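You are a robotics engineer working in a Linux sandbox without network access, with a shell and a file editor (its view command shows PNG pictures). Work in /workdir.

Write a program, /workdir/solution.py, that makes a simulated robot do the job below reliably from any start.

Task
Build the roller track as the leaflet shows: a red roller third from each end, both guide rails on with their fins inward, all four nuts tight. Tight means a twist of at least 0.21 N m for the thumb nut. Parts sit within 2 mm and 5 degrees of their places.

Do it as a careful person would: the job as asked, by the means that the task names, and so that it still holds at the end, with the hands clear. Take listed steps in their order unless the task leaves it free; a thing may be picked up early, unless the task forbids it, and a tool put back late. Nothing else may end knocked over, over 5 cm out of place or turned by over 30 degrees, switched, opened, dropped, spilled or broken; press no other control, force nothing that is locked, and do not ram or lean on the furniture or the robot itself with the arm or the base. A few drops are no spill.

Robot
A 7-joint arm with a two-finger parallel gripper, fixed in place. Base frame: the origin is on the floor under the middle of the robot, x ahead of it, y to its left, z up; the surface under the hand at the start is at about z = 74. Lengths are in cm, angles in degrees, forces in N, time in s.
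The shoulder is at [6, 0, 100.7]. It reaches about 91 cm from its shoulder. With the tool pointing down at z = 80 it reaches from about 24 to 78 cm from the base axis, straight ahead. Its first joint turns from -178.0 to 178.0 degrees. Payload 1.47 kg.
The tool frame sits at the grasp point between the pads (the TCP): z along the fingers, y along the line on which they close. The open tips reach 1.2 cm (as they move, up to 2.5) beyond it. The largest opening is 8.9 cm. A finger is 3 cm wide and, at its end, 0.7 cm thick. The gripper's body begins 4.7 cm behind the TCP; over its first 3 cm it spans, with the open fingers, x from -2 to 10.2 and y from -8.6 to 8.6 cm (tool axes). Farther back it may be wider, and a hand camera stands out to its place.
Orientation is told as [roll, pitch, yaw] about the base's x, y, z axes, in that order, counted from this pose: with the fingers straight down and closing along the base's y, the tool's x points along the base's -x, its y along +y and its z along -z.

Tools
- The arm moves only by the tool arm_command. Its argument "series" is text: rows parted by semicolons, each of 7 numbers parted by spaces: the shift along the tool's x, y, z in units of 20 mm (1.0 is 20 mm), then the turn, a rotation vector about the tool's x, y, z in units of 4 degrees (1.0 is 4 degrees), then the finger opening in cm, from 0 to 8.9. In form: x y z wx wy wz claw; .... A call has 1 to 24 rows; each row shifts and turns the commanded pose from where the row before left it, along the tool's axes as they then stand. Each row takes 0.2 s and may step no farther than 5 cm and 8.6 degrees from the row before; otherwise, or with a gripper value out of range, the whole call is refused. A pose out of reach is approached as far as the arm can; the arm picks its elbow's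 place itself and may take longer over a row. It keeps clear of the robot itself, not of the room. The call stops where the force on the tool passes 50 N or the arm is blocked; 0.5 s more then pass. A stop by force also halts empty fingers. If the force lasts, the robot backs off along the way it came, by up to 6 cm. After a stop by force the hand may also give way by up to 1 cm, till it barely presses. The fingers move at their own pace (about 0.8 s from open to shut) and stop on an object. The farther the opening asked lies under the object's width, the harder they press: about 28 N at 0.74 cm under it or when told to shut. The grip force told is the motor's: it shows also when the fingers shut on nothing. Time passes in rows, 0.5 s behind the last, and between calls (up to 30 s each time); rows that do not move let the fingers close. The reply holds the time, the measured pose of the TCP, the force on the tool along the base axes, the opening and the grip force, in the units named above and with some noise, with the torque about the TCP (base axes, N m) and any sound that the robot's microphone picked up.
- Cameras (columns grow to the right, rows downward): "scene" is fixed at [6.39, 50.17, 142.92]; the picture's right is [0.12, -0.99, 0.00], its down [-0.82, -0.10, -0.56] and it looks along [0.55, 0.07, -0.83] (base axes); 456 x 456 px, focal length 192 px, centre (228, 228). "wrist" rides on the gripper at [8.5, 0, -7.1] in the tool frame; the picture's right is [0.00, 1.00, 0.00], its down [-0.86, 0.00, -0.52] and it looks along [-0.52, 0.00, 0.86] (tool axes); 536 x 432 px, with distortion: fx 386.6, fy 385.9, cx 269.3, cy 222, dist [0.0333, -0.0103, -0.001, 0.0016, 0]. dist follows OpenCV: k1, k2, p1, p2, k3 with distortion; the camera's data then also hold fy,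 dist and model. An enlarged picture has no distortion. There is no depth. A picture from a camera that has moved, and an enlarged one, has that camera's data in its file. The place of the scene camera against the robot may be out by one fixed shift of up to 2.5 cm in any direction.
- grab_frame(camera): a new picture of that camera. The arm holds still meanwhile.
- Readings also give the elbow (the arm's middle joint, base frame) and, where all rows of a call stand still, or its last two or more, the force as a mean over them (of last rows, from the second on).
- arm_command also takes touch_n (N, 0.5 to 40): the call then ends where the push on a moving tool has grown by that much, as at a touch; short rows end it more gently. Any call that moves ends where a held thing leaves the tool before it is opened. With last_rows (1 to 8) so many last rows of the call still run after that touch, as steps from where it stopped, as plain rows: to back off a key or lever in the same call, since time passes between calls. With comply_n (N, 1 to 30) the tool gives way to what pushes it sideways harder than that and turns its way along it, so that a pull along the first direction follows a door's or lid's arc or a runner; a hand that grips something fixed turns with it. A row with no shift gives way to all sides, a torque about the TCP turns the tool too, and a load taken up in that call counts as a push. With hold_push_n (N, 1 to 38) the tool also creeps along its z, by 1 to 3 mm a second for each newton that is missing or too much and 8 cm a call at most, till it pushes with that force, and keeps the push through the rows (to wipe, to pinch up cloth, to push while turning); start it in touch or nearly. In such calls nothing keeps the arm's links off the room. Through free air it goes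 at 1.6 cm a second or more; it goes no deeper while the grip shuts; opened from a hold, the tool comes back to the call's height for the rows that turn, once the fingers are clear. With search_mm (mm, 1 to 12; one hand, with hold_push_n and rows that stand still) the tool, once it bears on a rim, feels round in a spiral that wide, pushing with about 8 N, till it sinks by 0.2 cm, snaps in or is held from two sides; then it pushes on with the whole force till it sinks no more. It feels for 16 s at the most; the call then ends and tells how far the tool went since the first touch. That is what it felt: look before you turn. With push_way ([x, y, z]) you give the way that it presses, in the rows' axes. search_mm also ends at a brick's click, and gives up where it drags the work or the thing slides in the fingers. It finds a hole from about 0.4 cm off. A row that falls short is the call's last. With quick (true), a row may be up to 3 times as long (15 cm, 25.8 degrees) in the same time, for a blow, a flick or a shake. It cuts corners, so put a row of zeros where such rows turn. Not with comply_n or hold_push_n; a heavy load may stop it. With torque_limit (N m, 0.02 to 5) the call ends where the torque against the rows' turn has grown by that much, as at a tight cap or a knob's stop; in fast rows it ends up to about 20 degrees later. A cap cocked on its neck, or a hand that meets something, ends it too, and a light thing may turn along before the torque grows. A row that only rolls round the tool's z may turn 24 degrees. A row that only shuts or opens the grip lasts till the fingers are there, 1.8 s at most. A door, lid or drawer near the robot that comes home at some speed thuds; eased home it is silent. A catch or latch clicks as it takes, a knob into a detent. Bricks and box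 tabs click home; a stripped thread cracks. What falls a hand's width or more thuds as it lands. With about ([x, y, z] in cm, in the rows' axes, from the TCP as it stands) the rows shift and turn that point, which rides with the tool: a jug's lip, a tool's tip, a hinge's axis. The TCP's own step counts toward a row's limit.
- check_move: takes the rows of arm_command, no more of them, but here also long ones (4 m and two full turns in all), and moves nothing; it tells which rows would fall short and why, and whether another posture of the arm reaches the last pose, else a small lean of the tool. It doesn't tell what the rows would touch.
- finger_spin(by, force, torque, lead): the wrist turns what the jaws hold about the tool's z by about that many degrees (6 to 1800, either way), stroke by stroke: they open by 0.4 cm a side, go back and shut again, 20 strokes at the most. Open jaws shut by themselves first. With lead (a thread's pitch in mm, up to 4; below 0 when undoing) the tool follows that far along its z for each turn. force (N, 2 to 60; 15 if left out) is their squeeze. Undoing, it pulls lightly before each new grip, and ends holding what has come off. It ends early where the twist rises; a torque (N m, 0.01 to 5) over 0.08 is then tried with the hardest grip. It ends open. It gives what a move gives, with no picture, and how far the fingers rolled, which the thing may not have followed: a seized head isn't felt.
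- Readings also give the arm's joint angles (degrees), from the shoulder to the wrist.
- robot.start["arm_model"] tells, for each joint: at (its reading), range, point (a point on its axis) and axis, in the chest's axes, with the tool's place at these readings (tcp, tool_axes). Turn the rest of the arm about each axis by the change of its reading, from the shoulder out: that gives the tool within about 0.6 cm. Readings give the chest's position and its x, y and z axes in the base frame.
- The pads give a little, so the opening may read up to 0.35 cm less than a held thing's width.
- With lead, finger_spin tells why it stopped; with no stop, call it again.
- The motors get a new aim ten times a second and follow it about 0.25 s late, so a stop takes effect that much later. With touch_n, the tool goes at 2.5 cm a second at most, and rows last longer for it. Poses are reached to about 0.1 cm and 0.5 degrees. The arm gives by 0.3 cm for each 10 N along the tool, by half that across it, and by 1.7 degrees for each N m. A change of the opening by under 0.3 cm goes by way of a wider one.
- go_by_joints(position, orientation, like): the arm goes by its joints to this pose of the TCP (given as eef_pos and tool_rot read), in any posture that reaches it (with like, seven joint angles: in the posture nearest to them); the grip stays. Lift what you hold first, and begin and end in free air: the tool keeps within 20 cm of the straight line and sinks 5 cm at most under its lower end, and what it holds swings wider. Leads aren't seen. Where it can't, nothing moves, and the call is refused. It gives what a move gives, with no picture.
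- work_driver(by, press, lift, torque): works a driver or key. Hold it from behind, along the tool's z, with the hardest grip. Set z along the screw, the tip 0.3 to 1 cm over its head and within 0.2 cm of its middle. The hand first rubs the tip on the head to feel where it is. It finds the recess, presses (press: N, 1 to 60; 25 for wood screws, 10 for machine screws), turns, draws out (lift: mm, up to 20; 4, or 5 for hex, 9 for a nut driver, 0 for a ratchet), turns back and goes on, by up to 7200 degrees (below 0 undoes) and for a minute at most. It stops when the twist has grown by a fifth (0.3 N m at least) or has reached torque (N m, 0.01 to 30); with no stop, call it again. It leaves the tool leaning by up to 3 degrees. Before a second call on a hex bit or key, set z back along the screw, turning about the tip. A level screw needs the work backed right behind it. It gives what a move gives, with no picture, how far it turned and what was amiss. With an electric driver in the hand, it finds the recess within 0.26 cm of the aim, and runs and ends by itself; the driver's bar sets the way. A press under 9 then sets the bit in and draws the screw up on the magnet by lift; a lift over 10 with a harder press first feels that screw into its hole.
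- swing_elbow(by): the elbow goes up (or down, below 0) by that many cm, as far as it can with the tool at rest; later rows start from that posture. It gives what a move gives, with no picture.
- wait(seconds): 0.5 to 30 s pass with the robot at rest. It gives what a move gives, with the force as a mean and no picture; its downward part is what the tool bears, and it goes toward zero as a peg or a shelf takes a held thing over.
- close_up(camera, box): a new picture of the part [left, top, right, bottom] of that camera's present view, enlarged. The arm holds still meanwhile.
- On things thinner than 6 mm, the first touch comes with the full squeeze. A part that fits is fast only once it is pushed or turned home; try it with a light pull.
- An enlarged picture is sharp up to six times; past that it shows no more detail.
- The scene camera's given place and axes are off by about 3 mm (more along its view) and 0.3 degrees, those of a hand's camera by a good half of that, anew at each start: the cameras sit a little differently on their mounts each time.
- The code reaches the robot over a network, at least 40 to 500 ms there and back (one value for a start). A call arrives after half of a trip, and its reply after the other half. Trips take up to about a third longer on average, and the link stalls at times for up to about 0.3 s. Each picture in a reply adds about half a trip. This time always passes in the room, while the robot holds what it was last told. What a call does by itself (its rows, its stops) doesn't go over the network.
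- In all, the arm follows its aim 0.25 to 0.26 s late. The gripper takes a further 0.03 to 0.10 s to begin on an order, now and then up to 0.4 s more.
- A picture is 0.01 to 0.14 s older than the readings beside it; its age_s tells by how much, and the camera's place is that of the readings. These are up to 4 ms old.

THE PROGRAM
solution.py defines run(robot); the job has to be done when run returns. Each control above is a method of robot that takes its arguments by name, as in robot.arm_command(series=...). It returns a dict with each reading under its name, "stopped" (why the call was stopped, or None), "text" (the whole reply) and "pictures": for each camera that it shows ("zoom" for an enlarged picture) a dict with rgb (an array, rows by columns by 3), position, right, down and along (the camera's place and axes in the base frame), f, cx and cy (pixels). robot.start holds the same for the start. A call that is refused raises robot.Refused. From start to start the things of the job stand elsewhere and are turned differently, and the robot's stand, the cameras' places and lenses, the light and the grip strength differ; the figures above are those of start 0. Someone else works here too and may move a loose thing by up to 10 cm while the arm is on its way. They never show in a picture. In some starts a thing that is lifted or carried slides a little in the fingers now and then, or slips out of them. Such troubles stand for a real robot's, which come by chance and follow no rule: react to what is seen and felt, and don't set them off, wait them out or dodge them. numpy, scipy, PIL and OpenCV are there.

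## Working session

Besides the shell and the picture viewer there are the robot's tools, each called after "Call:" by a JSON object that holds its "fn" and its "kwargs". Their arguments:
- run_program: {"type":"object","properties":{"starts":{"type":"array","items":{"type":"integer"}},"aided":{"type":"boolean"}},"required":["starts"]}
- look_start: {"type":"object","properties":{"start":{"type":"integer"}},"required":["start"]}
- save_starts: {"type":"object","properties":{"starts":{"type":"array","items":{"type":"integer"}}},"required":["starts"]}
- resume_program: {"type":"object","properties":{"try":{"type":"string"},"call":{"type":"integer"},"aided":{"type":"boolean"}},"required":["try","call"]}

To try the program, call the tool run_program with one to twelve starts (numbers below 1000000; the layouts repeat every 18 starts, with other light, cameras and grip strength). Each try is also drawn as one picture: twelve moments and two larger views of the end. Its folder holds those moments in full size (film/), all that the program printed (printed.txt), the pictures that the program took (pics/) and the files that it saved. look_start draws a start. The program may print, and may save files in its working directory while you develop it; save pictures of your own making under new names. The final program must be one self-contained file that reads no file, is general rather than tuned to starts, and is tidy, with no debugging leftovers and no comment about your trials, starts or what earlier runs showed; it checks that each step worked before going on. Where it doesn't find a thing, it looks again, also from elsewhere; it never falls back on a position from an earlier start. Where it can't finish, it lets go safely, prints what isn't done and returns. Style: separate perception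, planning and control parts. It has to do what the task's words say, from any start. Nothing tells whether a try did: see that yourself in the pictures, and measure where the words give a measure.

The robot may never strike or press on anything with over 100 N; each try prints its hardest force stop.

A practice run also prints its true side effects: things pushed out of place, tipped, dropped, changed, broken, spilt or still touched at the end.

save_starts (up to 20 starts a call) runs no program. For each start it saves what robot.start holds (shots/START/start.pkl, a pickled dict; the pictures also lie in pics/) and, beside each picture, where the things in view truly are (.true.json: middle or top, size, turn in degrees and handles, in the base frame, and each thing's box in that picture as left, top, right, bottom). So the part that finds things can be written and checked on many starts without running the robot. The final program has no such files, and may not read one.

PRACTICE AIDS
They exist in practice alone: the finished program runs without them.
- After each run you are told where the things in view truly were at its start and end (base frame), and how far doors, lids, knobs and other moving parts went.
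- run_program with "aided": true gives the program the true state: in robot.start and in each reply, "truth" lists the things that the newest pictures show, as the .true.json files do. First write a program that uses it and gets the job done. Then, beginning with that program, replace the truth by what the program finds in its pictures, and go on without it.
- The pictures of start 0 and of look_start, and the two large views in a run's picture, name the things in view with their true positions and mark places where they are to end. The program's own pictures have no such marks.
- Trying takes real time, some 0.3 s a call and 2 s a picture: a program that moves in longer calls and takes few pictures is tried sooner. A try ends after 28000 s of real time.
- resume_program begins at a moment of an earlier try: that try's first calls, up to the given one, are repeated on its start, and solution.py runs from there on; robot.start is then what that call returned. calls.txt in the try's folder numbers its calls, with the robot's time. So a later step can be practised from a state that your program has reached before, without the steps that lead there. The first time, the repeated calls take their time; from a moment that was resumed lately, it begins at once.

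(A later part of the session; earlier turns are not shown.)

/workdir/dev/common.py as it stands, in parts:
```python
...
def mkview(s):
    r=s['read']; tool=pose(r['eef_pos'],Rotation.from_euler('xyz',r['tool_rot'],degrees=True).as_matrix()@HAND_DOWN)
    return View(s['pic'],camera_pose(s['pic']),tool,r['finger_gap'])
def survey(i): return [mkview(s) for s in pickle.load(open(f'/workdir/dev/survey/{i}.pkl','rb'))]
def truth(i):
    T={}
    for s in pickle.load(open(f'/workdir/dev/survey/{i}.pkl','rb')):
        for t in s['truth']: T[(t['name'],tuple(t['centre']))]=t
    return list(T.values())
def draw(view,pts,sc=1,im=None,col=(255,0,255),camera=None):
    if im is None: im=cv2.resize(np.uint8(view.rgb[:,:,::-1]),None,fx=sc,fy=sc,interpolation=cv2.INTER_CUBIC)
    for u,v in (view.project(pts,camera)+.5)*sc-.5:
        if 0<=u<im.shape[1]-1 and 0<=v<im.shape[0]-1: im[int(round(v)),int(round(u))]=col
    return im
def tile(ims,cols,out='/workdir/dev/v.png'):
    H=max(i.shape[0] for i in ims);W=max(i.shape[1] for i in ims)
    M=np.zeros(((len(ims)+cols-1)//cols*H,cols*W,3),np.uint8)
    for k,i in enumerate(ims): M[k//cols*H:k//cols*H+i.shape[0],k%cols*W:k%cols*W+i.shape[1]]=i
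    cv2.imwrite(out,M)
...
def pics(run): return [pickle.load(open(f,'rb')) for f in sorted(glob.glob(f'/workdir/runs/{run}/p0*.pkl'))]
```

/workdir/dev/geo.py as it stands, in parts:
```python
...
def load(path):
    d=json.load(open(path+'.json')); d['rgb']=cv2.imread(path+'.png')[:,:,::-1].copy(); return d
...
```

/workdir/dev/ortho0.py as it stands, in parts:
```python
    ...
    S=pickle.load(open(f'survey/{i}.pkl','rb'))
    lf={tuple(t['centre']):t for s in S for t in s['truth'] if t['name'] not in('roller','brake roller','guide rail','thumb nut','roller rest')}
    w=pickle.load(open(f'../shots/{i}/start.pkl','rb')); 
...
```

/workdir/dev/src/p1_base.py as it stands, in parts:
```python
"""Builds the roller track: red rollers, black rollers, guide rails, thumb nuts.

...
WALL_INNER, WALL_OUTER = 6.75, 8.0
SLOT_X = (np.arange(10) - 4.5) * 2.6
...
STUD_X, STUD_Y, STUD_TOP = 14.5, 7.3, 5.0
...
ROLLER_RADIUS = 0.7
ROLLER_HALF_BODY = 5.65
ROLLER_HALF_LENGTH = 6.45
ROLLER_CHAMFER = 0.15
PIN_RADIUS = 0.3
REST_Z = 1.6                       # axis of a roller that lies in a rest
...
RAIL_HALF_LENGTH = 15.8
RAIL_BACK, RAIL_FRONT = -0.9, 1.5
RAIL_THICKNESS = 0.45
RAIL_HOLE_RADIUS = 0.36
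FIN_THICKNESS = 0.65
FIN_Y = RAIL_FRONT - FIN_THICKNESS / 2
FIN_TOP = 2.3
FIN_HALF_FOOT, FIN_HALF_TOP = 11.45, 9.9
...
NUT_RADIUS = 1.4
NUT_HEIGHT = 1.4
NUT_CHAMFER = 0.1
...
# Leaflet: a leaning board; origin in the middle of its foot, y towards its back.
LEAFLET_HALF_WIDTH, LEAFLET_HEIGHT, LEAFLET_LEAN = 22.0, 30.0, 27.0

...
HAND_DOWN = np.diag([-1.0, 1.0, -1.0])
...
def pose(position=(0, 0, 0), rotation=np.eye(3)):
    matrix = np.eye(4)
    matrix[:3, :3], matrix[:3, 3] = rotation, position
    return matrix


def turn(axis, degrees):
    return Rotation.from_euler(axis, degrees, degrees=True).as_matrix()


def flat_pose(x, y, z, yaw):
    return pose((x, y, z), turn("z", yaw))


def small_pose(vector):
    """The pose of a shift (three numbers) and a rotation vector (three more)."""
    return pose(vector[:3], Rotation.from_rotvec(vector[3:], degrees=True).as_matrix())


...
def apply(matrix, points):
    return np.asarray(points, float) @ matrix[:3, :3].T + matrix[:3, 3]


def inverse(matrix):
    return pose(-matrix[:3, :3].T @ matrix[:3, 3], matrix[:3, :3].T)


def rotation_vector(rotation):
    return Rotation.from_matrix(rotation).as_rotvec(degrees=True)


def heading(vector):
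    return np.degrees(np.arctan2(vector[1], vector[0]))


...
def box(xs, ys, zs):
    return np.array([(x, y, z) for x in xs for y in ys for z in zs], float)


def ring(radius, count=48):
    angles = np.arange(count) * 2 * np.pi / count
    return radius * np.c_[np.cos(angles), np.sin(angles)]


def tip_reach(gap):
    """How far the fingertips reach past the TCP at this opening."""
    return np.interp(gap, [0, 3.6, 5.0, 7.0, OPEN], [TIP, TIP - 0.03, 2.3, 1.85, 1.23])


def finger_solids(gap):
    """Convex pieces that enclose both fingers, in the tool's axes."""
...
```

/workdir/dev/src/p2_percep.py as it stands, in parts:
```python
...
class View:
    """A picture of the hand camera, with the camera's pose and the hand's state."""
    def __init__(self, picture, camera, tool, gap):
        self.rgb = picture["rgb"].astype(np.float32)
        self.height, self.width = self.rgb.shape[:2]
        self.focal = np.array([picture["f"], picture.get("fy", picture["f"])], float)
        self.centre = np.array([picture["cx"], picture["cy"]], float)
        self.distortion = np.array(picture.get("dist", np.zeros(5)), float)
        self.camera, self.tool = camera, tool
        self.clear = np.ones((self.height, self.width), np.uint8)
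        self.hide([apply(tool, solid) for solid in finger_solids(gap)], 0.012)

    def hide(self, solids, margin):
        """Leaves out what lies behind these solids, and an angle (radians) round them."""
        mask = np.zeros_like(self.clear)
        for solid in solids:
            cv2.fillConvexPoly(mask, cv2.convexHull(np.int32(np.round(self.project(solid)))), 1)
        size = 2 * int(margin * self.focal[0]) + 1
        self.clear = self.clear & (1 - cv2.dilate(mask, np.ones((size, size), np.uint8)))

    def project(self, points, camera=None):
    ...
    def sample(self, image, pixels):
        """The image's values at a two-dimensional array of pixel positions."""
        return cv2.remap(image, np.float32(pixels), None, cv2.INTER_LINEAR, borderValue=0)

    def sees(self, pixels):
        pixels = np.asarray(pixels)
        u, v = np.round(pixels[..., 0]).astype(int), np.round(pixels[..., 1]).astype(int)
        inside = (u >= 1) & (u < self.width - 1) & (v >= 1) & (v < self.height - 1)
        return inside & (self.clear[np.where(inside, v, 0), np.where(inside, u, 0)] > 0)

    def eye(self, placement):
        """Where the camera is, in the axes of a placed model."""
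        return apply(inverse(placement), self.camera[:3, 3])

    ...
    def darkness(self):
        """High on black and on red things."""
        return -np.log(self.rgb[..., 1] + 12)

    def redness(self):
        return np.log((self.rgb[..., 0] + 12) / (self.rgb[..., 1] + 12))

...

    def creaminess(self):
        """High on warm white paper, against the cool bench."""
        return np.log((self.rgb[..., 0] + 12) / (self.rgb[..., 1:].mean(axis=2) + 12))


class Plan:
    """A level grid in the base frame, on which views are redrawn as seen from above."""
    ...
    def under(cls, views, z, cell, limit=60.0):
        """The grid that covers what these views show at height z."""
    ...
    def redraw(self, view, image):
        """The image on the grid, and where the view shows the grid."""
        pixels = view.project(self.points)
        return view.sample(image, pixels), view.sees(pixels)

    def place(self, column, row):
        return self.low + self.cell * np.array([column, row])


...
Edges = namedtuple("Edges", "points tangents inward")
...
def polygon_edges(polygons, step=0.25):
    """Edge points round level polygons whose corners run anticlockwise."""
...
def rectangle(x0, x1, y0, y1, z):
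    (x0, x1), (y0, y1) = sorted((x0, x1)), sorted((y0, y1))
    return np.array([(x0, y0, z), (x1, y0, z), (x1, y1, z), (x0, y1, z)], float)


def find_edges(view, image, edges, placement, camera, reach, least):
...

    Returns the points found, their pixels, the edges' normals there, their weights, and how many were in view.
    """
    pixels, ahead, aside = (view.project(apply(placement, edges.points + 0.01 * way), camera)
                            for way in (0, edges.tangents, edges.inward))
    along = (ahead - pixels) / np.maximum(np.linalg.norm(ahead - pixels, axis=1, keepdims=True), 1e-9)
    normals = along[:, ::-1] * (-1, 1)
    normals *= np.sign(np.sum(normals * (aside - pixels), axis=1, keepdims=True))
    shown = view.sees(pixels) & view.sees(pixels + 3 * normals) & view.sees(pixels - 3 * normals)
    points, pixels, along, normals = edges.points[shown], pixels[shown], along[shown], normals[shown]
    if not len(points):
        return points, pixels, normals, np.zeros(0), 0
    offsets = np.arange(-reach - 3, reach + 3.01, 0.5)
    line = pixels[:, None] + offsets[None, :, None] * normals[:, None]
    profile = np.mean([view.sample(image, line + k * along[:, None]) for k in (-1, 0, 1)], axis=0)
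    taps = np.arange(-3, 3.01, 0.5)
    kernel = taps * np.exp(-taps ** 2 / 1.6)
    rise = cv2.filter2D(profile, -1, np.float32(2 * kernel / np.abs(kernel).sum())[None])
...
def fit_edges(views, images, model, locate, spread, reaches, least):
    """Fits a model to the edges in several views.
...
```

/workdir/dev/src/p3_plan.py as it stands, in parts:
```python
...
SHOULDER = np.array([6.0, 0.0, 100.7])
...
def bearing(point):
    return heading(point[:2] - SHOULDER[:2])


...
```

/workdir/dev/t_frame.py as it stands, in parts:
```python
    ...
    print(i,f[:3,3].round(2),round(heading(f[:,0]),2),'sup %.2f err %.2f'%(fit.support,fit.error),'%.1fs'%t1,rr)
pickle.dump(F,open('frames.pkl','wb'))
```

View /workdir/dev/v.png

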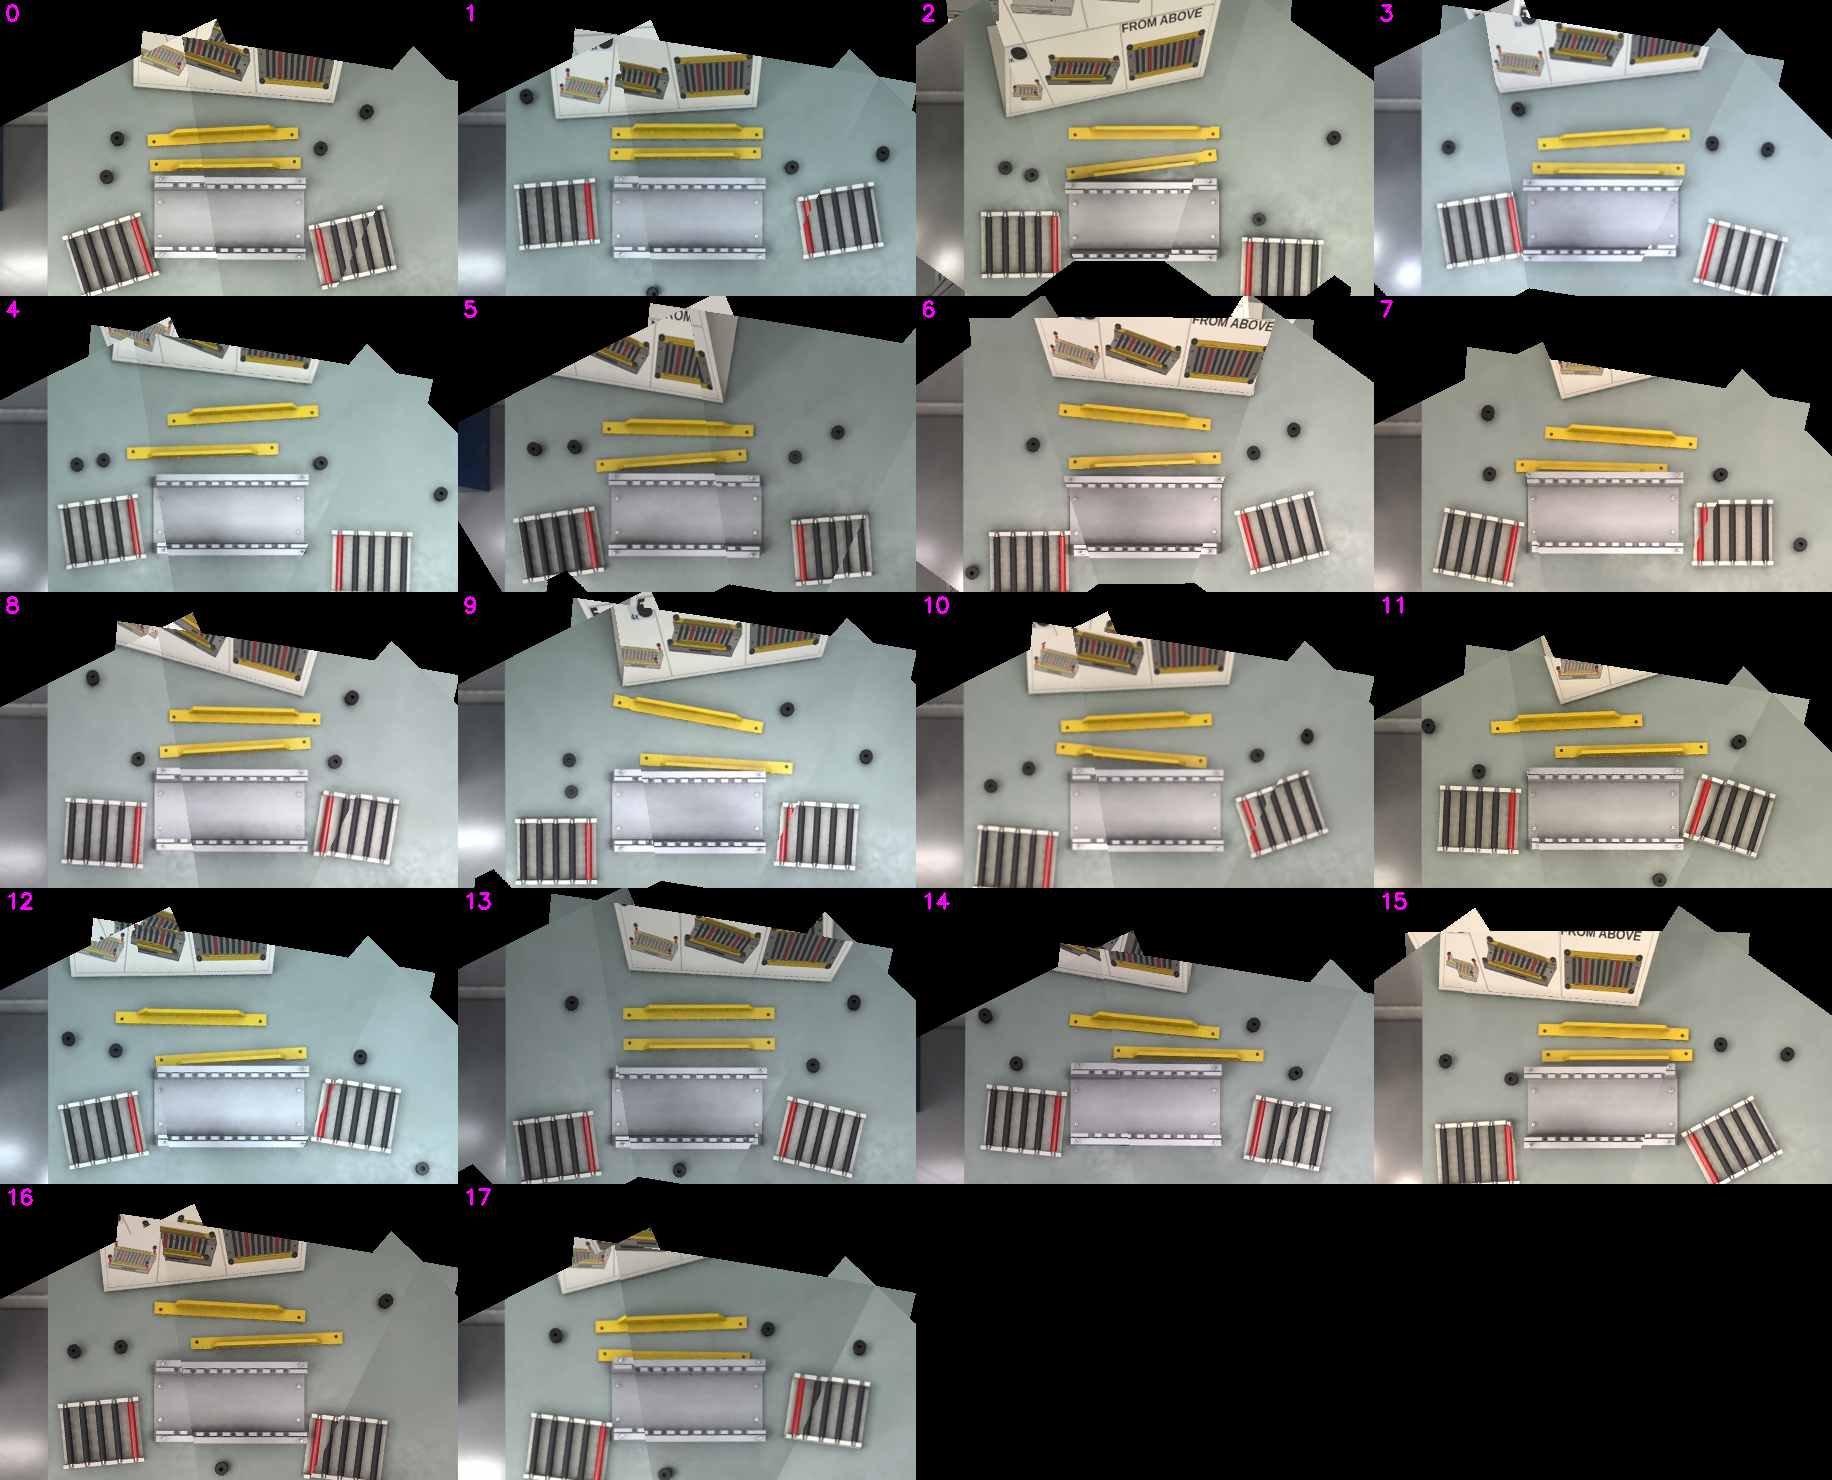

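```bash
cd /workdir/dev; python3 - <<'EOF'
s=open('src/p1_base.py').read()
s=s.replace("LEAFLET_HALF_WIDTH, LEAFLET_HEIGHT, LEAFLET_LEAN = 22.0, 30.0, 27.0","LEAFLET_HALF_WIDTH, LEAFLET_HEIGHT, LEAFLET_LEAN = 21.0, 30.0, 27.0")
s=s.replace('''def tip_reach(gap):''','''def turned(profile, axis):
    """Points on a solid of revolution, given (place along the axis, radius) pairs."""
    return np.vstack([np.insert(ring(radius, 32), axis, place, axis=1) for place, radius in profile])


def tilt(matrix):
    """How far the pose's z axis is from upright."""
    return np.degrees(np.arccos(np.clip(matrix[2, 2], -1, 1)))


class Block:
    """A placed box, grown all round by `rounding`."""

    def __init__(self, placement, xs, ys, zs, rounding=0.0):
        self.low, self.high = np.sort([xs, ys, zs], axis=1).T
        self.local, self.rounding = inverse(placement), rounding

    def distance(self, points):
        local = apply(self.local, points)
        beyond = np.maximum(self.low - local, local - self.high)
        return np.linalg.norm(np.maximum(beyond, 0), axis=-1) + np.minimum(beyond.max(axis=-1), 0) - self.rounding

    def hides(self, points, eye):
        local = apply(self.local, points)
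        way = apply(self.local, eye) - local + 1e-9
        first, last = (self.low - local) / way, (self.high - local) / way
        return np.minimum(first, last).max(axis=-1).clip(0.005) < np.maximum(first, last).min(axis=-1).clip(None, 1)


def tip_reach(gap):''')
open('src/p1_base.py','w').write(s)

s=open('src/p2_percep.py').read()
s=s.replace('''        self.clear = np.ones((self.height, self.width), np.uint8)
        self.hide([apply(tool, solid) for solid in finger_solids(gap)], 0.012)

    def hide(self, solids, margin):
        """Leaves out what lies behind these solids, and an angle (radians) round them."""
        mask = np.zeros_like(self.clear)
        for solid in solids:
            cv2.fillConvexPoly(mask, cv2.convexHull(np.int32(np.round(self.project(solid)))), 1)
        size = 2 * int(margin * self.focal[0]) + 1
        self.clear = self.clear & (1 - cv2.dilate(mask, np.ones((size, size), np.uint8)))
''','''        self.screens = []
        self.fingers = self.mask([apply(tool, solid) for solid in finger_solids(gap)], 4)

    def mask(self, solids, margin):
        """The pixels that these convex solids cover, and a margin round them."""
        mask = np.zeros((self.height, self.width), np.uint8)
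        for solid in solids:
            cv2.fillConvexPoly(mask, cv2.convexHull(np.int32(np.round(self.project(solid)))), 1)
        return cv2.dilate(mask, np.ones((2 * margin + 1, 2 * margin + 1), np.uint8))
''')
s=s.replace('''        return inside & (self.clear[np.where(inside, v, 0), np.where(inside, u, 0)] > 0)
''','''        return inside & (self.fingers[np.where(inside, v, 0), np.where(inside, u, 0)] == 0)

    def shows(self, points):
        """Which points are in the picture, with neither a finger nor one of the screens in front."""
        shown = self.sees(self.project(points))
        for screen in self.screens:
            shown &= ~screen.hides(points, self.camera[:3, 3])
        return shown

    def values(self, image, points):
        return self.sample(image, self.project(points)[None])[0]
''')
s=s.replace('''    def creaminess(self):
        """High on warm white paper, against the cool bench."""
        return np.log((self.rgb[..., 0] + 12) / (self.rgb[..., 1:].mean(axis=2) + 12))
''','''    def whiteness(self):
        """High on what is paler than the bench, and level on all else."""
        palest = np.log(self.rgb.min(axis=2) + 12)
        return np.maximum(palest, np.percentile(palest[self.fingers == 0], 40))
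''')
s=s.replace('''    shown = view.sees(pixels) & view.sees(pixels + 3 * normals) & view.sees(pixels - 3 * normals)
''','''    shown = view.shows(apply(placement, edges.points)) & view.sees(pixels + 3 * normals) & view.sees(pixels - 3 * normals)
''')
open('src/p2_percep.py','w').write(s)
EOF
cat > src/p2b_parts.py <<'EOF'


# ---- The loose things --------------------------------------------------------

def outline(solids, covers, eye):
    """The edges of the outline that convex solids show to an eye above them, but for what `covers` hide."""
    def flatten(points):
        return np.float32(100 * (points[:, :2] - eye[:2]) / np.maximum(eye[2] - points[:, 2:], 0.5))

    step = 0.007 * max(eye[2], 8)
    hulls = [solid[cv2.convexHull(flatten(solid), returnPoints=False).ravel()] for solid in solids + covers]
    pieces = []
    for hull in hulls[:len(solids)]:
        sides = np.roll(hull, -1, axis=0) - hull
        lengths = np.linalg.norm(sides, axis=1)
        ends = np.cumsum(lengths)
        runs = np.arange(step / 2, ends[-1], step)
        index = np.searchsorted(ends, runs)
        tangents = sides[index] / lengths[index, None]
        points = hull[index] + tangents * (runs - ends[index] + lengths[index])[:, None]
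        bare = np.ones(len(points), bool)
        for other in (flatten(other) for other in hulls if other is not hull):
            bare &= [cv2.pointPolygonTest(other, tuple(map(float, spot)), True) < 0.02 for spot in flatten(points)]
        pieces.append((points[bare], tangents[bare], hull.mean(axis=0) - points[bare]))
    return Edges(*map(np.vstack, zip(*pieces)))


class Kind:
    """What a kind of thing looks like.

    `image` is high on it, by `contrast` at least.  The search looks for a rectangle of `half_size` round `centre`,
    with the thing's origin `rest_z` above the bench.  `solids` give its outline, and `ends` are the points that
    tell how far it is from a place.
    """
    covers = []
    flanks = (-1, 1)
    turns = (0,)
    rest_z = 0.0

    def edges(self, view, placement):
        return outline(self.solids, self.covers, view.eye(placement))

    def genuine(self, view, placement):
        """Whether the details are right, where an outline has been found."""
        return True


class Roller(Kind):
    name = "roller"
    image, contrast = staticmethod(View.darkness), 0.3
    half_size, centre, rest_z, yaws = (ROLLER_HALF_BODY, ROLLER_RADIUS), (0, 0, 0), REST_Z, range(0, 180, 5)
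    spread = (1, 1, 1.5, 0, 6, 5)
    ends = box((-ROLLER_HALF_BODY, ROLLER_HALF_BODY), (0,), (0,))
    solids = [turned([(end * (ROLLER_HALF_BODY - inset), ROLLER_RADIUS - ROLLER_CHAMFER + inset)
                      for end in (-1, 1) for inset in (0, ROLLER_CHAMFER)], 0)]
    covers = [turned([(end * ROLLER_HALF_BODY, PIN_RADIUS + 0.08), (end * ROLLER_HALF_LENGTH, PIN_RADIUS + 0.08)], 0)
              for end in (-1, 1)]

    def genuine(self, view, placement):
        """The body must end in paler pins."""
        image, steps = self.image(view), []
        for end in (-1, 1):
            body, pin = (apply(placement, box(end * np.array(xs), (-0.15, 0, 0.15), (z,)))
                         for xs, z in (((4.6, 5.0), 0.4), ((6.15, 6.3), 0.2)))
            if view.shows(pin).all():
                steps.append(np.median(view.values(image, body)) - np.median(view.values(image, pin)))
        return bool(steps) and min(steps) > 0.1 and max(steps) > self.contrast

    def blocks(self, placement):
        return [Block(placement, (-5.75, 5.75), (0, 0), (0, 0), ROLLER_RADIUS)]


class Rail(Kind):
    name = "rail"
    image, contrast = staticmethod(View.yellowness), 0.16
    half_size, centre, yaws = (RAIL_HALF_LENGTH, 1.2), (0, 0.3, RAIL_THICKNESS), range(0, 180, 3)
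    turns = (0, 180)
    spread = (1, 1, 1.5, 3, 3, 3)
    ends = box((-STUD_X, STUD_X), (0, RAIL_FRONT), (0,))
    solids = [box((-RAIL_HALF_LENGTH, RAIL_HALF_LENGTH), (RAIL_BACK, RAIL_FRONT), (0, RAIL_THICKNESS)),
              np.vstack([box((-half, half), (RAIL_FRONT - FIN_THICKNESS, RAIL_FRONT), (z,))
                         for half, z in ((FIN_HALF_FOOT, RAIL_THICKNESS), (FIN_HALF_TOP, FIN_TOP))])]

    def edges(self, view, placement):
        pieces, outward = [super().edges(view, placement)], np.c_[ring(1, 24), np.zeros(24)]
        for x in (-STUD_X, STUD_X):
            rim = (x, 0, 0) + RAIL_HOLE_RADIUS * outward
            rim[:, 2] = np.where(outward @ (view.eye(placement) - (x, 0, 0)) > 0, RAIL_THICKNESS, 0)
            pieces.append((rim, np.cross((0, 0, 1), outward), outward))
        return Edges(*map(np.vstack, zip(*pieces)))

    def blocks(self, placement):
        return [Block(placement, (-RAIL_HALF_LENGTH, RAIL_HALF_LENGTH), (RAIL_BACK, RAIL_FRONT), (0, RAIL_THICKNESS)),
                Block(placement, (-FIN_HALF_FOOT, FIN_HALF_FOOT), (RAIL_FRONT - FIN_THICKNESS, RAIL_FRONT), (0, FIN_TOP))]


class Nut(Kind):
    name = "nut"
    image, contrast = staticmethod(View.darkness), 0.25
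    half_size, centre, yaws = (NUT_RADIUS, NUT_RADIUS), (0, 0, NUT_HEIGHT / 2), (0,)
    spread = (1, 1, 1.0, 0, 0, 0)
    ends = np.array([centre], float)
    solids = [turned([(0, NUT_RADIUS - NUT_CHAMFER), (NUT_CHAMFER, NUT_RADIUS - 0.04),
                      (NUT_HEIGHT - NUT_CHAMFER, NUT_RADIUS - 0.04), (NUT_HEIGHT, NUT_RADIUS - NUT_CHAMFER)], 2)]

    def genuine(self, view, placement):
        """The top must be colourless, with a hole in it."""
        face, hole = (apply(placement, turned([(NUT_HEIGHT, radius)], 2)) for radius in (0.85, 0.15))
        image = self.image(view)
        return (view.shows(face).all() and abs(np.median(view.values(view.redness(), face))) < 0.3
                and abs(np.median(view.values(image, hole)) - np.median(view.values(image, face))) > 0.12)

    def blocks(self, placement):
        return [Block(placement, (-0.6, 0.6), (-0.6, 0.6), (0.65, 0.65), 0.75)]


class Leaflet(Kind):
    name = "leaflet"
    image, contrast = staticmethod(View.whiteness), 0.06
    half_size, centre, yaws = (LEAFLET_HALF_WIDTH, 0.7), (0, 0.7, 0), range(0, 360, 3)
    flanks = (-1,)
    spread = (3, 1, 0, 2, 0, 3)
    leaning = pose(rotation=turn("x", -LEAFLET_LEAN))
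    solids = [apply(leaning, box((-LEAFLET_HALF_WIDTH, LEAFLET_HALF_WIDTH), (0, 0.1), (0, LEAFLET_HEIGHT)))]

    def edges(self, view, placement):
        face = rectangle(-LEAFLET_HALF_WIDTH, LEAFLET_HALF_WIDTH, 0.2, LEAFLET_HEIGHT, 0)
        return Edges(*(vectors @ turn("x", 90 - LEAFLET_LEAN).T for vectors in polygon_edges([face])))

    def blocks(self, placement):
        width = (-LEAFLET_HALF_WIDTH, LEAFLET_HALF_WIDTH)
        return [Block(placement @ self.leaning, width, (0, 1), (0, LEAFLET_HEIGHT)),
                Block(placement, width, (6, 20), (0, 11))]


ROLLER, RAIL, NUT, LEAFLET = Roller(), Rail(), Nut(), Leaflet()
Part = namedtuple("Part", "kind pose red")


def search(kind, view, bench):
    """Rough poses at which a patch of the kind's size stands out from what lies beside it."""
    plan = Plan.under([view], bench + kind.rest_z + kind.centre[2], 0.2)
    image, shown = plan.redraw(view, kind.image(view))
    image[~shown] = np.median(image[shown])
    length, width = kind.half_size
    ticks = np.arange(-int(length / plan.cell) - 8, int(length / plan.cell) + 9) * plan.cell
    grid, scores = np.stack(np.meshgrid(ticks, ticks), axis=-1), []
    for yaw in kind.yaws:
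        along, across = np.moveaxis(grid @ turn("z", yaw)[:2, :2], -1, 0)
        beyond = np.maximum(np.abs(along) - length, np.abs(across) - width)
        inner, flanks = beyond < -0.15, [(beyond > 0.1) & (beyond < 0.8) & (side * across > 0) for side in kind.flanks]
        scores.append(np.min([cv2.filter2D(image, -1, np.float32(inner / inner.sum() - flank / flank.sum()))
                              for flank in flanks], axis=0))
    best, choice, poses = np.max(scores, axis=0) * shown, np.argmax(scores, axis=0), []
    while best.max() > kind.contrast and len(poses) < 24:
        row, column = np.unravel_index(best.argmax(), best.shape)
        found = flat_pose(*plan.place(column, row), plan.z, kind.yaws[choice[row, column]])
        local = np.abs(apply(inverse(found), plan.points))
        best[(local[..., 0] < 1.6 * length) & (local[..., 1] < 2 * width + 0.2)] = 0
        poses.append(found)
    return poses


def fit_part(kind, views, guesses, spread=None, reaches=(12, 6, 3, 1.5)):
    """Refines the best of several guesses at a pose, which may be off by `spread` along and about its own axes."""
    images, results = [kind.image(view) for view in views], []
    spread = np.maximum(kind.spread if spread is None else spread, 1e-4)
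    for guess in guesses:
        fit = fit_edges(views, images, kind.edges, lambda values, view: (guess @ small_pose(values), view.camera),
                        spread, reaches, kind.contrast / 4)
        results.append((guess @ small_pose(fit.values), fit))
    return max(results, key=lambda result: result[1].support)


def share_shown(kind, view, placement):
    return view.shows(apply(placement, kind.edges(view, placement).points)).mean()


def is_red(view, placement):
    points = apply(placement, box(np.linspace(-4.5, 4.5, 19), (-0.2, 0.2), (0.3,)))
    points = points[view.shows(points)]
    return bool(len(points)) and bool(np.median(view.values(view.redness(), points)) > 0.4)


def sightings(kind, view, bench):
    """The things of a kind that the view shows."""
    parts = []
    for rough in search(kind, view, bench):
        guesses = [rough @ flat_pose(0, 0, 0, yaw) @ pose(-np.array(kind.centre)) for yaw in kind.turns]
        if share_shown(kind, view, guesses[0]) < 0.3:
            continue
        placement, fit = fit_part(kind, [view], guesses)
        if fit.support > 0.65 and -1.5 < placement[2, 3] - bench < 8 and share_shown(kind, view, placement) > 0.4 \
                and kind.genuine(view, placement) and all(deviation(kind, placement, part.pose) > 1 for part in parts):
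            parts.append(Part(kind, placement, kind is ROLLER and is_red(view, placement)))
    return parts


def deviation(kind, a, b):
    """How far apart two poses put a part, at the most; a roller may be either way round."""
    ends, others = apply(a, kind.ends), apply(b, kind.ends)
    ways = (others, others[::-1]) if kind is ROLLER else (others,)
    return min(np.linalg.norm(ends - way, axis=1).max() for way in ways)


def find_leaflet(views, frame):
    """The pose of the leaflet that stands behind the frame, if the first view shows its foot."""
    guesses = [rough @ pose(-np.array(LEAFLET.centre)) for rough in search(LEAFLET, views[0], frame[2, 3])
               if apply(inverse(frame), rough[:3, 3])[1] > WALL_OUTER + 4 and rough[:3, 1] @ frame[:3, 1] > 0.5]
    if not guesses:
        return None
    placement, fit = fit_part(LEAFLET, views, [guesses[0] @ pose((x, 0, 0)) for x in (-4, -2, 0, 2, 4)])
    return placement if fit.support > 0.4 else None
EOF
cat > t_parts.py <<'EOF'
from common import *
F=pickle.load(open('frames.pkl','rb'))
nm={'roller':('roller','brake roller'),'rail':('guide rail',),'nut':('thumb nut',)}
def getframe(i):
    f=F[i].copy()
    if f[:2,1]@(f[:2,3]-SHOULDER[:2])<0: f=f@flat_pose(0,0,0,180)
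    f[2,3]=74; return f
if sys.argv[1]=='leaflet':
    ims=[]
    for i in range(18):
        f=getframe(i); V=survey(i); az=bearing(f[:3,3]); V.sort(key=lambda v:abs(bearing(v.tool[:3,3])-az)); t0=time.time()
        p=find_leaflet(V[:3],f); t=time.time()-t0
        if p is None: print(i,'none'); ims.append(np.uint8(V[0].rgb)[:200]); continue
        _,fit=fit_part(LEAFLET,V[:3],[p]); l=inverse(f)@p
        print(i,l[:3,3].round(1),round(heading(l[:,0]),1),'tilt',round(rotation_vector(l[:3,:3])[0],1),round(fit.support,2),round(t,1))
        ims.append(draw(V[0],apply(p,LEAFLET.edges(V[0],p).points))[:200])
    tile(ims,3); sys.exit()
kinds=[k for k in (ROLLER,RAIL,NUT) if k.name in sys.argv[1]]
for kind in kinds:
  G=[];B=[];t0=time.time();n=0;miss=[]
  for i in range(18):
    T=[t for t in truth(i) if t['name'] in nm[kind.name]]; seen=set(); f=getframe(i)
    for k,v in enumerate(survey(i)):
        if abs(bearing(v.tool[:3,3])-bearing(f[:3,3]))>55: continue
        n+=1; v.screens=[Block(f,(-15.8,15.8),(s*5.8,s*8),(0,3.6)) for s in(-1,1)]
        for part in sightings(kind,v,74):
            p=part.pose; c0=apply(p,(kind.centre[0],kind.centre[1],0))
            d=[np.hypot(*(c0[:2]-t['centre'][:2])) for t in T]; j=int(np.argmin(d)); vis=share_shown(kind,v,p)
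            if d[j]<3:
                G.append((d[j],p[2,3]-74,tilt(p),vis,i,k)); seen.add(j)
                if part.red!=(T[j]['name']=='brake roller'): print('colour',i,k)
            else: B.append((vis,i,k,*c0))
    miss+=[(i,T[j]['centre']) for j in range(len(T)) if j not in seen]
  G=np.array(G);B=np.array(B)
  print(kind.name,'t/view',(time.time()-t0)/n,'good',len(G),'bad',len(B),'missed',miss)
  print('err,z,tilt pct\n',np.percentile(G[:,:3],[0,10,50,90,100],axis=0).round(2).T)
  print(G[np.argsort(-G[:,0])[:6]].round(2))
  if len(B): print('bad',B[:14].round(2))
EOF
(timeout 570 python3 t_parts.py leaflet > o1.txt 2>&1 &  timeout 570 python3 t_parts.py nut,rail,roller; wait; cat o1.txt)
```

```text
roller t/view 0.7900984827077614 good 230 bad 12 missed [(2, [34.6, -26.9, 75.6]), (3, [20.8, 45.0, 75.6]), (3, [59.9, -1.6, 75.6]), (3, [56.6, 4.0, 75.6]), (3, [63.3, -7.4, 75.6]), (4, [55.1, 8.2, 75.6]), (5, [50.0, 11.6, 75.6]), (8, [25.0, 45.4, 75.6]), (10, [11.6, 52.1, 75.6]), (17, [61.2, 22.0, 75.6])]
err,z,tilt pct
 [[ 0.01  0.1   0.31  0.72  1.63]
 [-1.43 -0.56  0.76  1.51  2.31]
 [ 0.01  0.28  2.1   5.12  8.81]]
[[ 1.63 -0.48  0.11  1.    5.    0.  ]
 [ 1.57 -0.67  2.14  1.   10.    1.  ]
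 [ 1.29 -0.84  0.84  0.79  3.    1.  ]
 [ 1.29 -0.47  2.17  1.   10.    1.  ]
 [ 1.27  0.06  5.07  1.   11.    2.  ]
 [ 1.23 -0.74  1.62  0.68 14.    2.  ]]
bad [[ 0.76  0.    1.   32.22 17.62 76.73]
 [ 0.74  1.    1.   32.08 17.37 75.87]
 [ 0.79  4.    1.   66.13 60.13 75.78]
 [ 0.52  4.    1.   74.67 49.02 76.03]
 [ 0.67  8.    1.   31.91 17.06 75.08]
 [ 0.77 10.    1.   32.   16.69 74.75]
 [ 0.68 12.    1.   30.27 19.84 77.02]
 [ 0.99 14.    1.   62.1  63.64 76.35]
 [ 0.52 14.    1.   53.92 75.44 76.28]
 [ 0.73 15.    1.   60.74 10.14 76.23]
 [ 0.79 16.    1.   32.03 16.76 74.32]
 [ 0.57 17.    1.   59.92 69.63 75.61]]
rail t/view 0.9368607278140086 good 46 bad 2 missed []
err,z,tilt pct
 [[ 0.03  0.1   0.24  1.84  2.54]
 [-0.64 -0.12  0.4   1.42  1.83]
 [ 0.57  1.06  2.6   5.32 21.69]]
[[ 2.54  1.69  1.87  0.51 13.    0.  ]
 [ 2.13  1.77  3.48  0.58  1.    0.  ]
 [ 2.12  1.04  1.76  0.6   8.    0.  ]
 [ 1.94  1.7   1.88  0.63  2.    3.  ]
 [ 1.87  0.43  2.16  0.65 12.    0.  ]
 [ 1.8  -0.37 21.69  0.45 17.    0.  ]]
bad [[ 0.83  0.    0.   42.58 50.02 75.94]
 [ 0.9   5.    1.   38.47 48.73 73.84]]
nut t/view 0.2872038337419618 good 41 bad 3 missed [(1, [36.3, 76.7, 74.7]), (1, [80.5, 15.7, 74.7]), (3, [49.4, 53.1, 74.7]), (3, [33.4, 57.9, 74.7]), (3, [72.8, 19.4, 74.7]), (3, [80.0, 10.4, 74.7]), (4, [35.3, 58.3, 74.7]), (4, [30.8, 61.5, 74.7]), (4, [66.9, 25.8, 74.7]), (4, [80.1, 3.5, 74.7]), (5, [21.5, 68.6, 74.7]), (5, [15.4, 74.0, 74.7]), (7, [38.4, 57.9, 74.7]), (7, [47.1, 67.1, 74.7]), (7, [72.3, 23.9, 74.7]), (8, [41.4, 74.6, 74.7]), (8, [76.6, 33.8, 74.7]), (9, [24.4, 51.5, 74.7]), (9, [73.0, 13.0, 74.7]), (10, [31.2, 58.6, 74.7]), (10, [23.1, 61.6, 74.7]), (10, [66.8, 26.9, 74.7]), (10, [77.1, 22.0, 74.7]), (11, [79.0, 25.5, 74.7]), (12, [32.0, 65.3, 74.7]),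 (12, [72.5, 19.4, 74.7]), (13, [40.4, 60.4, 74.7]), (13, [82.1, 18.7, 74.7]), (14, [31.8, 79.2, 74.7]), (14, [70.2, 38.4, 74.7]), (14, [69.4, 25.2, 74.7]), (15, [67.6, -29.8, 74.7]), (15, [65.6, -43.6, 74.7]), (15, [64.2, 28.2, 74.7]), (16, [80.0, 27.2, 74.7]), (17, [36.2, 67.7, 74.7]), (17, [68.3, 37.5, 74.7]), (17, [79.2, 21.0, 74.7])]
err,z,tilt pct
 [[ 0.03  0.11  0.58  1.11  1.35]
 [-1.47 -1.43 -1.15 -0.2   0.83]
 [ 0.    0.    0.    0.    0.  ]]
[[ 1.35 -1.47  0.    1.   11.    0.  ]
 [ 1.26 -1.39  0.    1.    9.    1.  ]
 [ 1.19 -1.43  0.    1.    6.    3.  ]
 [ 1.14 -1.45  0.    1.    0.    1.  ]
 [ 1.11 -1.1   0.    1.    2.    2.  ]
 [ 0.99 -1.24  0.    1.    6.    3.  ]]
bad [[ 1.   11.    2.   74.52 11.77 74.48]
 [ 0.81 14.    1.   59.79 68.08 74.04]
 [ 1.   14.    2.   66.95 13.52 74.86]]
0 [ 0.9 26.  -0. ] -4.9 tilt 1.7 0.99 1.7
1 [-6.5 22.2 -0. ] 3.4 tilt 1.4 1.0 1.5
2 [-8.8 25.5  0. ] 11.8 tilt 0.5 0.78 1.4
3 [-0.6 28.8  0. ] 6.8 tilt -1.7 0.92 1.7
4 [-3.6 29.9 -0. ] -6.7 tilt -2.8 0.97 1.7
5 [-12.7  26.8   0. ] -9.3 tilt 1.0 0.9 1.3
6 [ 2.  26.9  0. ] -5.4 tilt -1.8 0.63 1.4
7 [11.8 29.3  0. ] 13.8 tilt 0.5 1.0 1.6
8 [-4.6 29.7 -0. ] -15.7 tilt 0.0 1.0 1.7
9 [ 7.  29.1  0. ] 8.5 tilt -0.6 0.95 1.8
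10 [-3.4 25.5  0. ] 2.8 tilt 2.5 1.0 1.7
11 [11.2 28.5  0. ] 17.2 tilt 3.4 0.91 1.7
12 [-12.   27.5   0. ] 0.9 tilt 1.2 1.0 1.6
13 [ 9.  27.4  0. ] -3.3 tilt -0.5 0.97 1.8
14 [-12.   27.4  -0. ] -9.6 tilt -1.8 0.95 1.6
15 [-13.7  22.8   0. ] -4.6 tilt -2.1 0.94 1.4
16 [-5.3 25.5  0. ] 6.1 tilt 3.5 1.0 1.9
17 [-4.7 28.2 -0. ] 14.2 tilt -0.8 0.81 1.7
```

```bash
cd /workdir/dev; python3 - <<'EOF'
s=open('src/p2_percep.py').read()
s=s.replace("return -np.log(self.rgb[..., 1] + 12)","return self.rgb[..., 1] / -150")
open('src/p2_percep.py','w').write(s)
s=open('src/p2b_parts.py').read()
s=s.replace("image, contrast = staticmethod(View.darkness), 0.3","image, contrast = staticmethod(View.darkness), 0.14")
s=s.replace("image, contrast = staticmethod(View.darkness), 0.25","image, contrast = staticmethod(View.darkness), 0.14")
open('src/p2b_parts.py','w').write(s)
EOF
cat > t_hand.py <<'EOF'
from common import *
run='012_start2'
frame,corr=pickle.load(open(f'../runs/{run}/cal.pkl','rb'))
P={s['n']:s for s in pics(run)}
def V(n):
    v=mkview(P[n]); v.camera=v.camera@corr; return v
ims=[]
def show(kind,ns,guess,spread=None,reaches=(12,6,3,1.5),hand=False,crop=None):
    vs=[V(n) for n in ns]
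    g=[vs[0].tool@q if hand else q for q in guess]
    t0=time.time(); p,f=fit_part(kind,vs,g,spread,reaches)
    q=inverse(vs[0].tool)@p if hand else p
    print(kind.name,ns,q[:3,3].round(3),'d',f.values.round(2),'sup',round(f.support,2),round(f.error,2),'gen',[kind.genuine(v,p) for v in vs],round(time.time()-t0,2))
    if crop:
        im=draw(vs[-1],apply(p,kind.edges(vs[-1],p).points)[vs[-1].shows(apply(p,kind.edges(vs[-1],p).points))],2); x,y=crop; ims.append(im[2*y:2*y+500,2*x:2*x+500])
    return p
r=flat_pose(39.9,14.6,75.6,1)
show(ROLLER,[18],[r]);show(ROLLER,[24],[r]);show(ROLLER,[18,24],[r]);show(ROLLER,[32],[r])
r=flat_pose(39.9,17.9,75.6,1)
show(ROLLER,[18],[r]);show(ROLLER,[24],[r]);show(ROLLER,[18,24],[r])
for n in(32,34,41,43): show(ROLLER,[n],[pose((x,0,1.88),HAND_DOWN) for x in(-.6,0,.6)],(.5,.05,.4,0,4,.3),(20,10,5,2,1.5),True,(140,40) if n==41 else None)
p=show(ROLLER,[47],[frame@flat_pose(SLOT_X[2],0,2.9,90)]); print((inverse(frame)@p)[:3,3])
p=show(ROLLER,[47,77],[frame@flat_pose(SLOT_X[2],0,2.9,90)]); print((inverse(frame)@p)[:3,3])
n=flat_pose(55.4,24.4,74,0)
show(NUT,[80],[n],crop=(100,100));show(NUT,[86],[n]);show(NUT,[80,86],[n]);show(NUT,[80,86],[n],(1,1,1,10,10,0))
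for k in(95,98,105,107): 
    show(NUT,[k],[pose((0,0,2.8),HAND_DOWN)],(.5,.03,0,0,0,0),(12,6,3,1.5),True)
    show(NUT,[k],[pose((0,0,2.8),HAND_DOWN)],(.5,.03,.3,0,6,0),(12,6,3,1.5),True,(140,180) if k==105 else None)
p=show(NUT,[115],[frame@flat_pose(-14.5,7.3,4.05,0)],crop=(140,50)); print((inverse(frame)@p)[:3,3])
p=show(NUT,[113,115],[frame@flat_pose(-14.5,7.3,4.05,0)]); print((inverse(frame)@p)[:3,3])
r=flat_pose(62.7-.3,-5,74,-90)
show(RAIL,[50],[r],crop=(40,100));show(RAIL,[54],[r]);show(RAIL,[50,54],[r])
for k in(63,66,69): show(RAIL,[k],[pose((3,-FIN_Y,3.17),turn('z',180)@HAND_DOWN@turn('z',180)@turn('z',0))],(.5,.1,.3,2,2,.5),(12,6,3,1.5),True,(140,0) if k==69 else None)
p=show(RAIL,[77],[frame@flat_pose(0,-7.3,3.6,0)],crop=(20,130)); print((inverse(frame)@p)[:3,3])
tile(ims,3)
EOF
python3 t_hand.py
```

```text
roller [18] [39.772 14.575 75.006] d [-0.13 -0.02 -0.59 -0.    8.39 -1.32] sup 0.94 0.31 gen [np.True_] 0.02
roller [24] [39.755 14.662 74.868] d [-0.14  0.06 -0.73  0.   -0.42 -0.32] sup 0.94 0.27 gen [np.False_] 0.02
roller [18, 24] [39.825 14.646 75.338] d [-0.07  0.05 -0.26 -0.   -0.6  -0.23] sup 0.93 0.58 gen [np.True_, np.True_] 0.04
roller [32] [39.782 14.638 75.266] d [-0.12  0.04 -0.33  0.    0.36 -0.15] sup 0.95 0.33 gen [np.True_] 0.02
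roller [18] [39.787 17.967 75.287] d [-0.11  0.07 -0.31 -0.    2.34 -0.24] sup 0.96 0.14 gen [np.True_] 0.02
roller [24] [39.823 17.991 75.453] d [-0.08  0.09 -0.15 -0.    0.91 -0.07] sup 0.93 0.18 gen [np.True_] 0.02
roller [18, 24] [39.841 17.969 75.549] d [-0.06  0.07 -0.05 -0.    0.09 -0.25] sup 0.94 0.22 gen [np.True_, np.True_] 0.04
roller [32] [-0.111 -0.068  2.204] d [ 0.11 -0.07 -0.32 -0.   -0.25 -0.25] sup 0.95 0.35 gen [np.True_] 0.08
roller [34] [ 0.002 -0.038  2.016] d [ 0.6  -0.04 -0.14 -0.    0.51  0.2 ] sup 0.99 0.15 gen [np.True_] 0.08
roller [41] [-0.047 -0.041  2.043] d [ 0.05 -0.04 -0.16 -0.   -0.79  0.16] sup 1.0 0.2 gen [np.True_] 0.08
roller [43] [-0.197 -0.065  2.187] d [ 0.2  -0.07 -0.31 -0.   -0.72 -0.22] sup 0.94 0.38 gen [np.True_] 0.08
roller [47] [44.663  1.561 76.445] d [-0.11  0.04 -0.41  0.    4.74 -0.2 ] sup 0.88 0.5 gen [np.False_] 0.02
[-6.5389859  -0.10678728  2.49140304]
roller [47, 77] [44.736  1.574 76.714] d [-0.03  0.05 -0.14 -0.    1.73 -0.21] sup 0.79 0.55 gen [np.False_, np.True_] 0.04
[-6.55175649 -0.03307297  2.76063458]
nut [80] [55.261 24.444 73.847] d [-0.14  0.04 -0.15 -0.    0.    0.  ] sup 0.84 0.58 gen [np.True_] 0.01
nut [86] [55.158 24.389 73.732] d [-0.24 -0.01 -0.27 -0.   -0.    0.  ] sup 0.76 0.52 gen [np.True_] 0.01
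nut [80, 86] [55.274 24.453 73.912] d [-0.13  0.05 -0.09 -0.    0.    0.  ] sup 0.83 0.58 gen [np.True_, np.True_] 0.03
nut [80, 86] [55.211 24.405 73.885] d [-0.19  0.01 -0.12 -3.52  4.14  0.  ] sup 0.87 0.52 gen [np.True_, np.True_] 0.03
nut [95] [ 0.04  -0.027  2.8  ] d [-0.04 -0.03  0.   -0.   -0.    0.  ] sup 0.71 0.32 gen [np.True_] 0.01
nut [95] [ 0.095 -0.028  2.752] d [-0.09 -0.03  0.05 -0.    0.63  0.  ] sup 0.7 0.27 gen [np.True_] 0.01
nut [98] [-0.014  0.044  2.8  ] d [ 0.01  0.04 -0.   -0.    0.   -0.  ] sup 0.26 0.59 gen [np.True_] 0.01
nut [98] [-0.439 -0.051  3.191] d [ 0.44 -0.05 -0.39  0.    5.92 -0.  ] sup 0.95 0.37 gen [np.True_] 0.01
nut [105] [ 0.03  -0.053  2.8  ] d [-0.03 -0.05 -0.   -0.    0.   -0.  ] sup 0.55 0.39 gen [np.True_] 0.01
nut [105] [-0.473 -0.063  3.215] d [ 0.47 -0.06 -0.42  0.    5.68 -0.  ] sup 0.88 0.38 gen [np.True_] 0.01
nut [107] [ 0.004 -0.055  2.8  ] d [-0.   -0.06  0.   -0.    0.    0.  ] sup 0.47 0.12 gen [np.True_] 0.01
nut [107] [-0.511 -0.068  3.22 ] d [ 0.51 -0.07 -0.42  0.    6.7  -0.  ] sup 0.91 0.39 gen [np.True_] 0.01
nut [115] [52.07   9.361 77.846] d [ 0.17  0.01 -0.16 -0.   -0.    0.  ] sup 0.68 0.48 gen [np.True_] 0.01
[-14.32710311   7.31186302   3.89257116]
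nut [113, 115] [52.057  9.586 78.167] d [-0.05 -0.    0.16  0.   -0.   -0.  ] sup 0.72 0.45 gen [np.True_, np.True_] 0.03
[-14.55295099   7.29952181   4.21386686]
rail [50] [62.322 -5.04  74.129] d [ 0.04 -0.08  0.13 -3.    0.33  0.1 ] sup 0.85 0.33 gen [True] 0.04
rail [54] [62.374 -3.981 74.387] d [-1.02 -0.03  0.39  0.17 -1.07  0.21] sup 0.95 0.16 gen [True] 0.05
rail [50, 54] [62.33  -4.97  74.087] d [-0.03 -0.07  0.09 -1.26 -0.12  0.13] sup 0.92 0.46 gen [True, True] 0.09
rail [63] [ 2.997 -1.186  3.166] d [ 0.   -0.01  0.    0.12 -0.14  0.24] sup 0.99 0.3 gen [True] 0.05
rail [66] [ 2.998 -1.178  3.249] d [ 0.   -0.   -0.08  0.51  0.13  0.17] sup 0.99 0.25 gen [True] 0.05
rail [69] [ 3.    -1.2    3.227] d [ 0.   -0.03 -0.06  0.69  0.85  0.1 ] sup 0.96 0.23 gen [True] 0.05
rail [77] [37.522 -5.099 77.629] d [ 0.11  0.04  0.08 -0.8   0.35 -0.19] sup 0.9 0.38 gen [True] 0.05
[ 0.11066224 -7.25809408  3.67539355]
```

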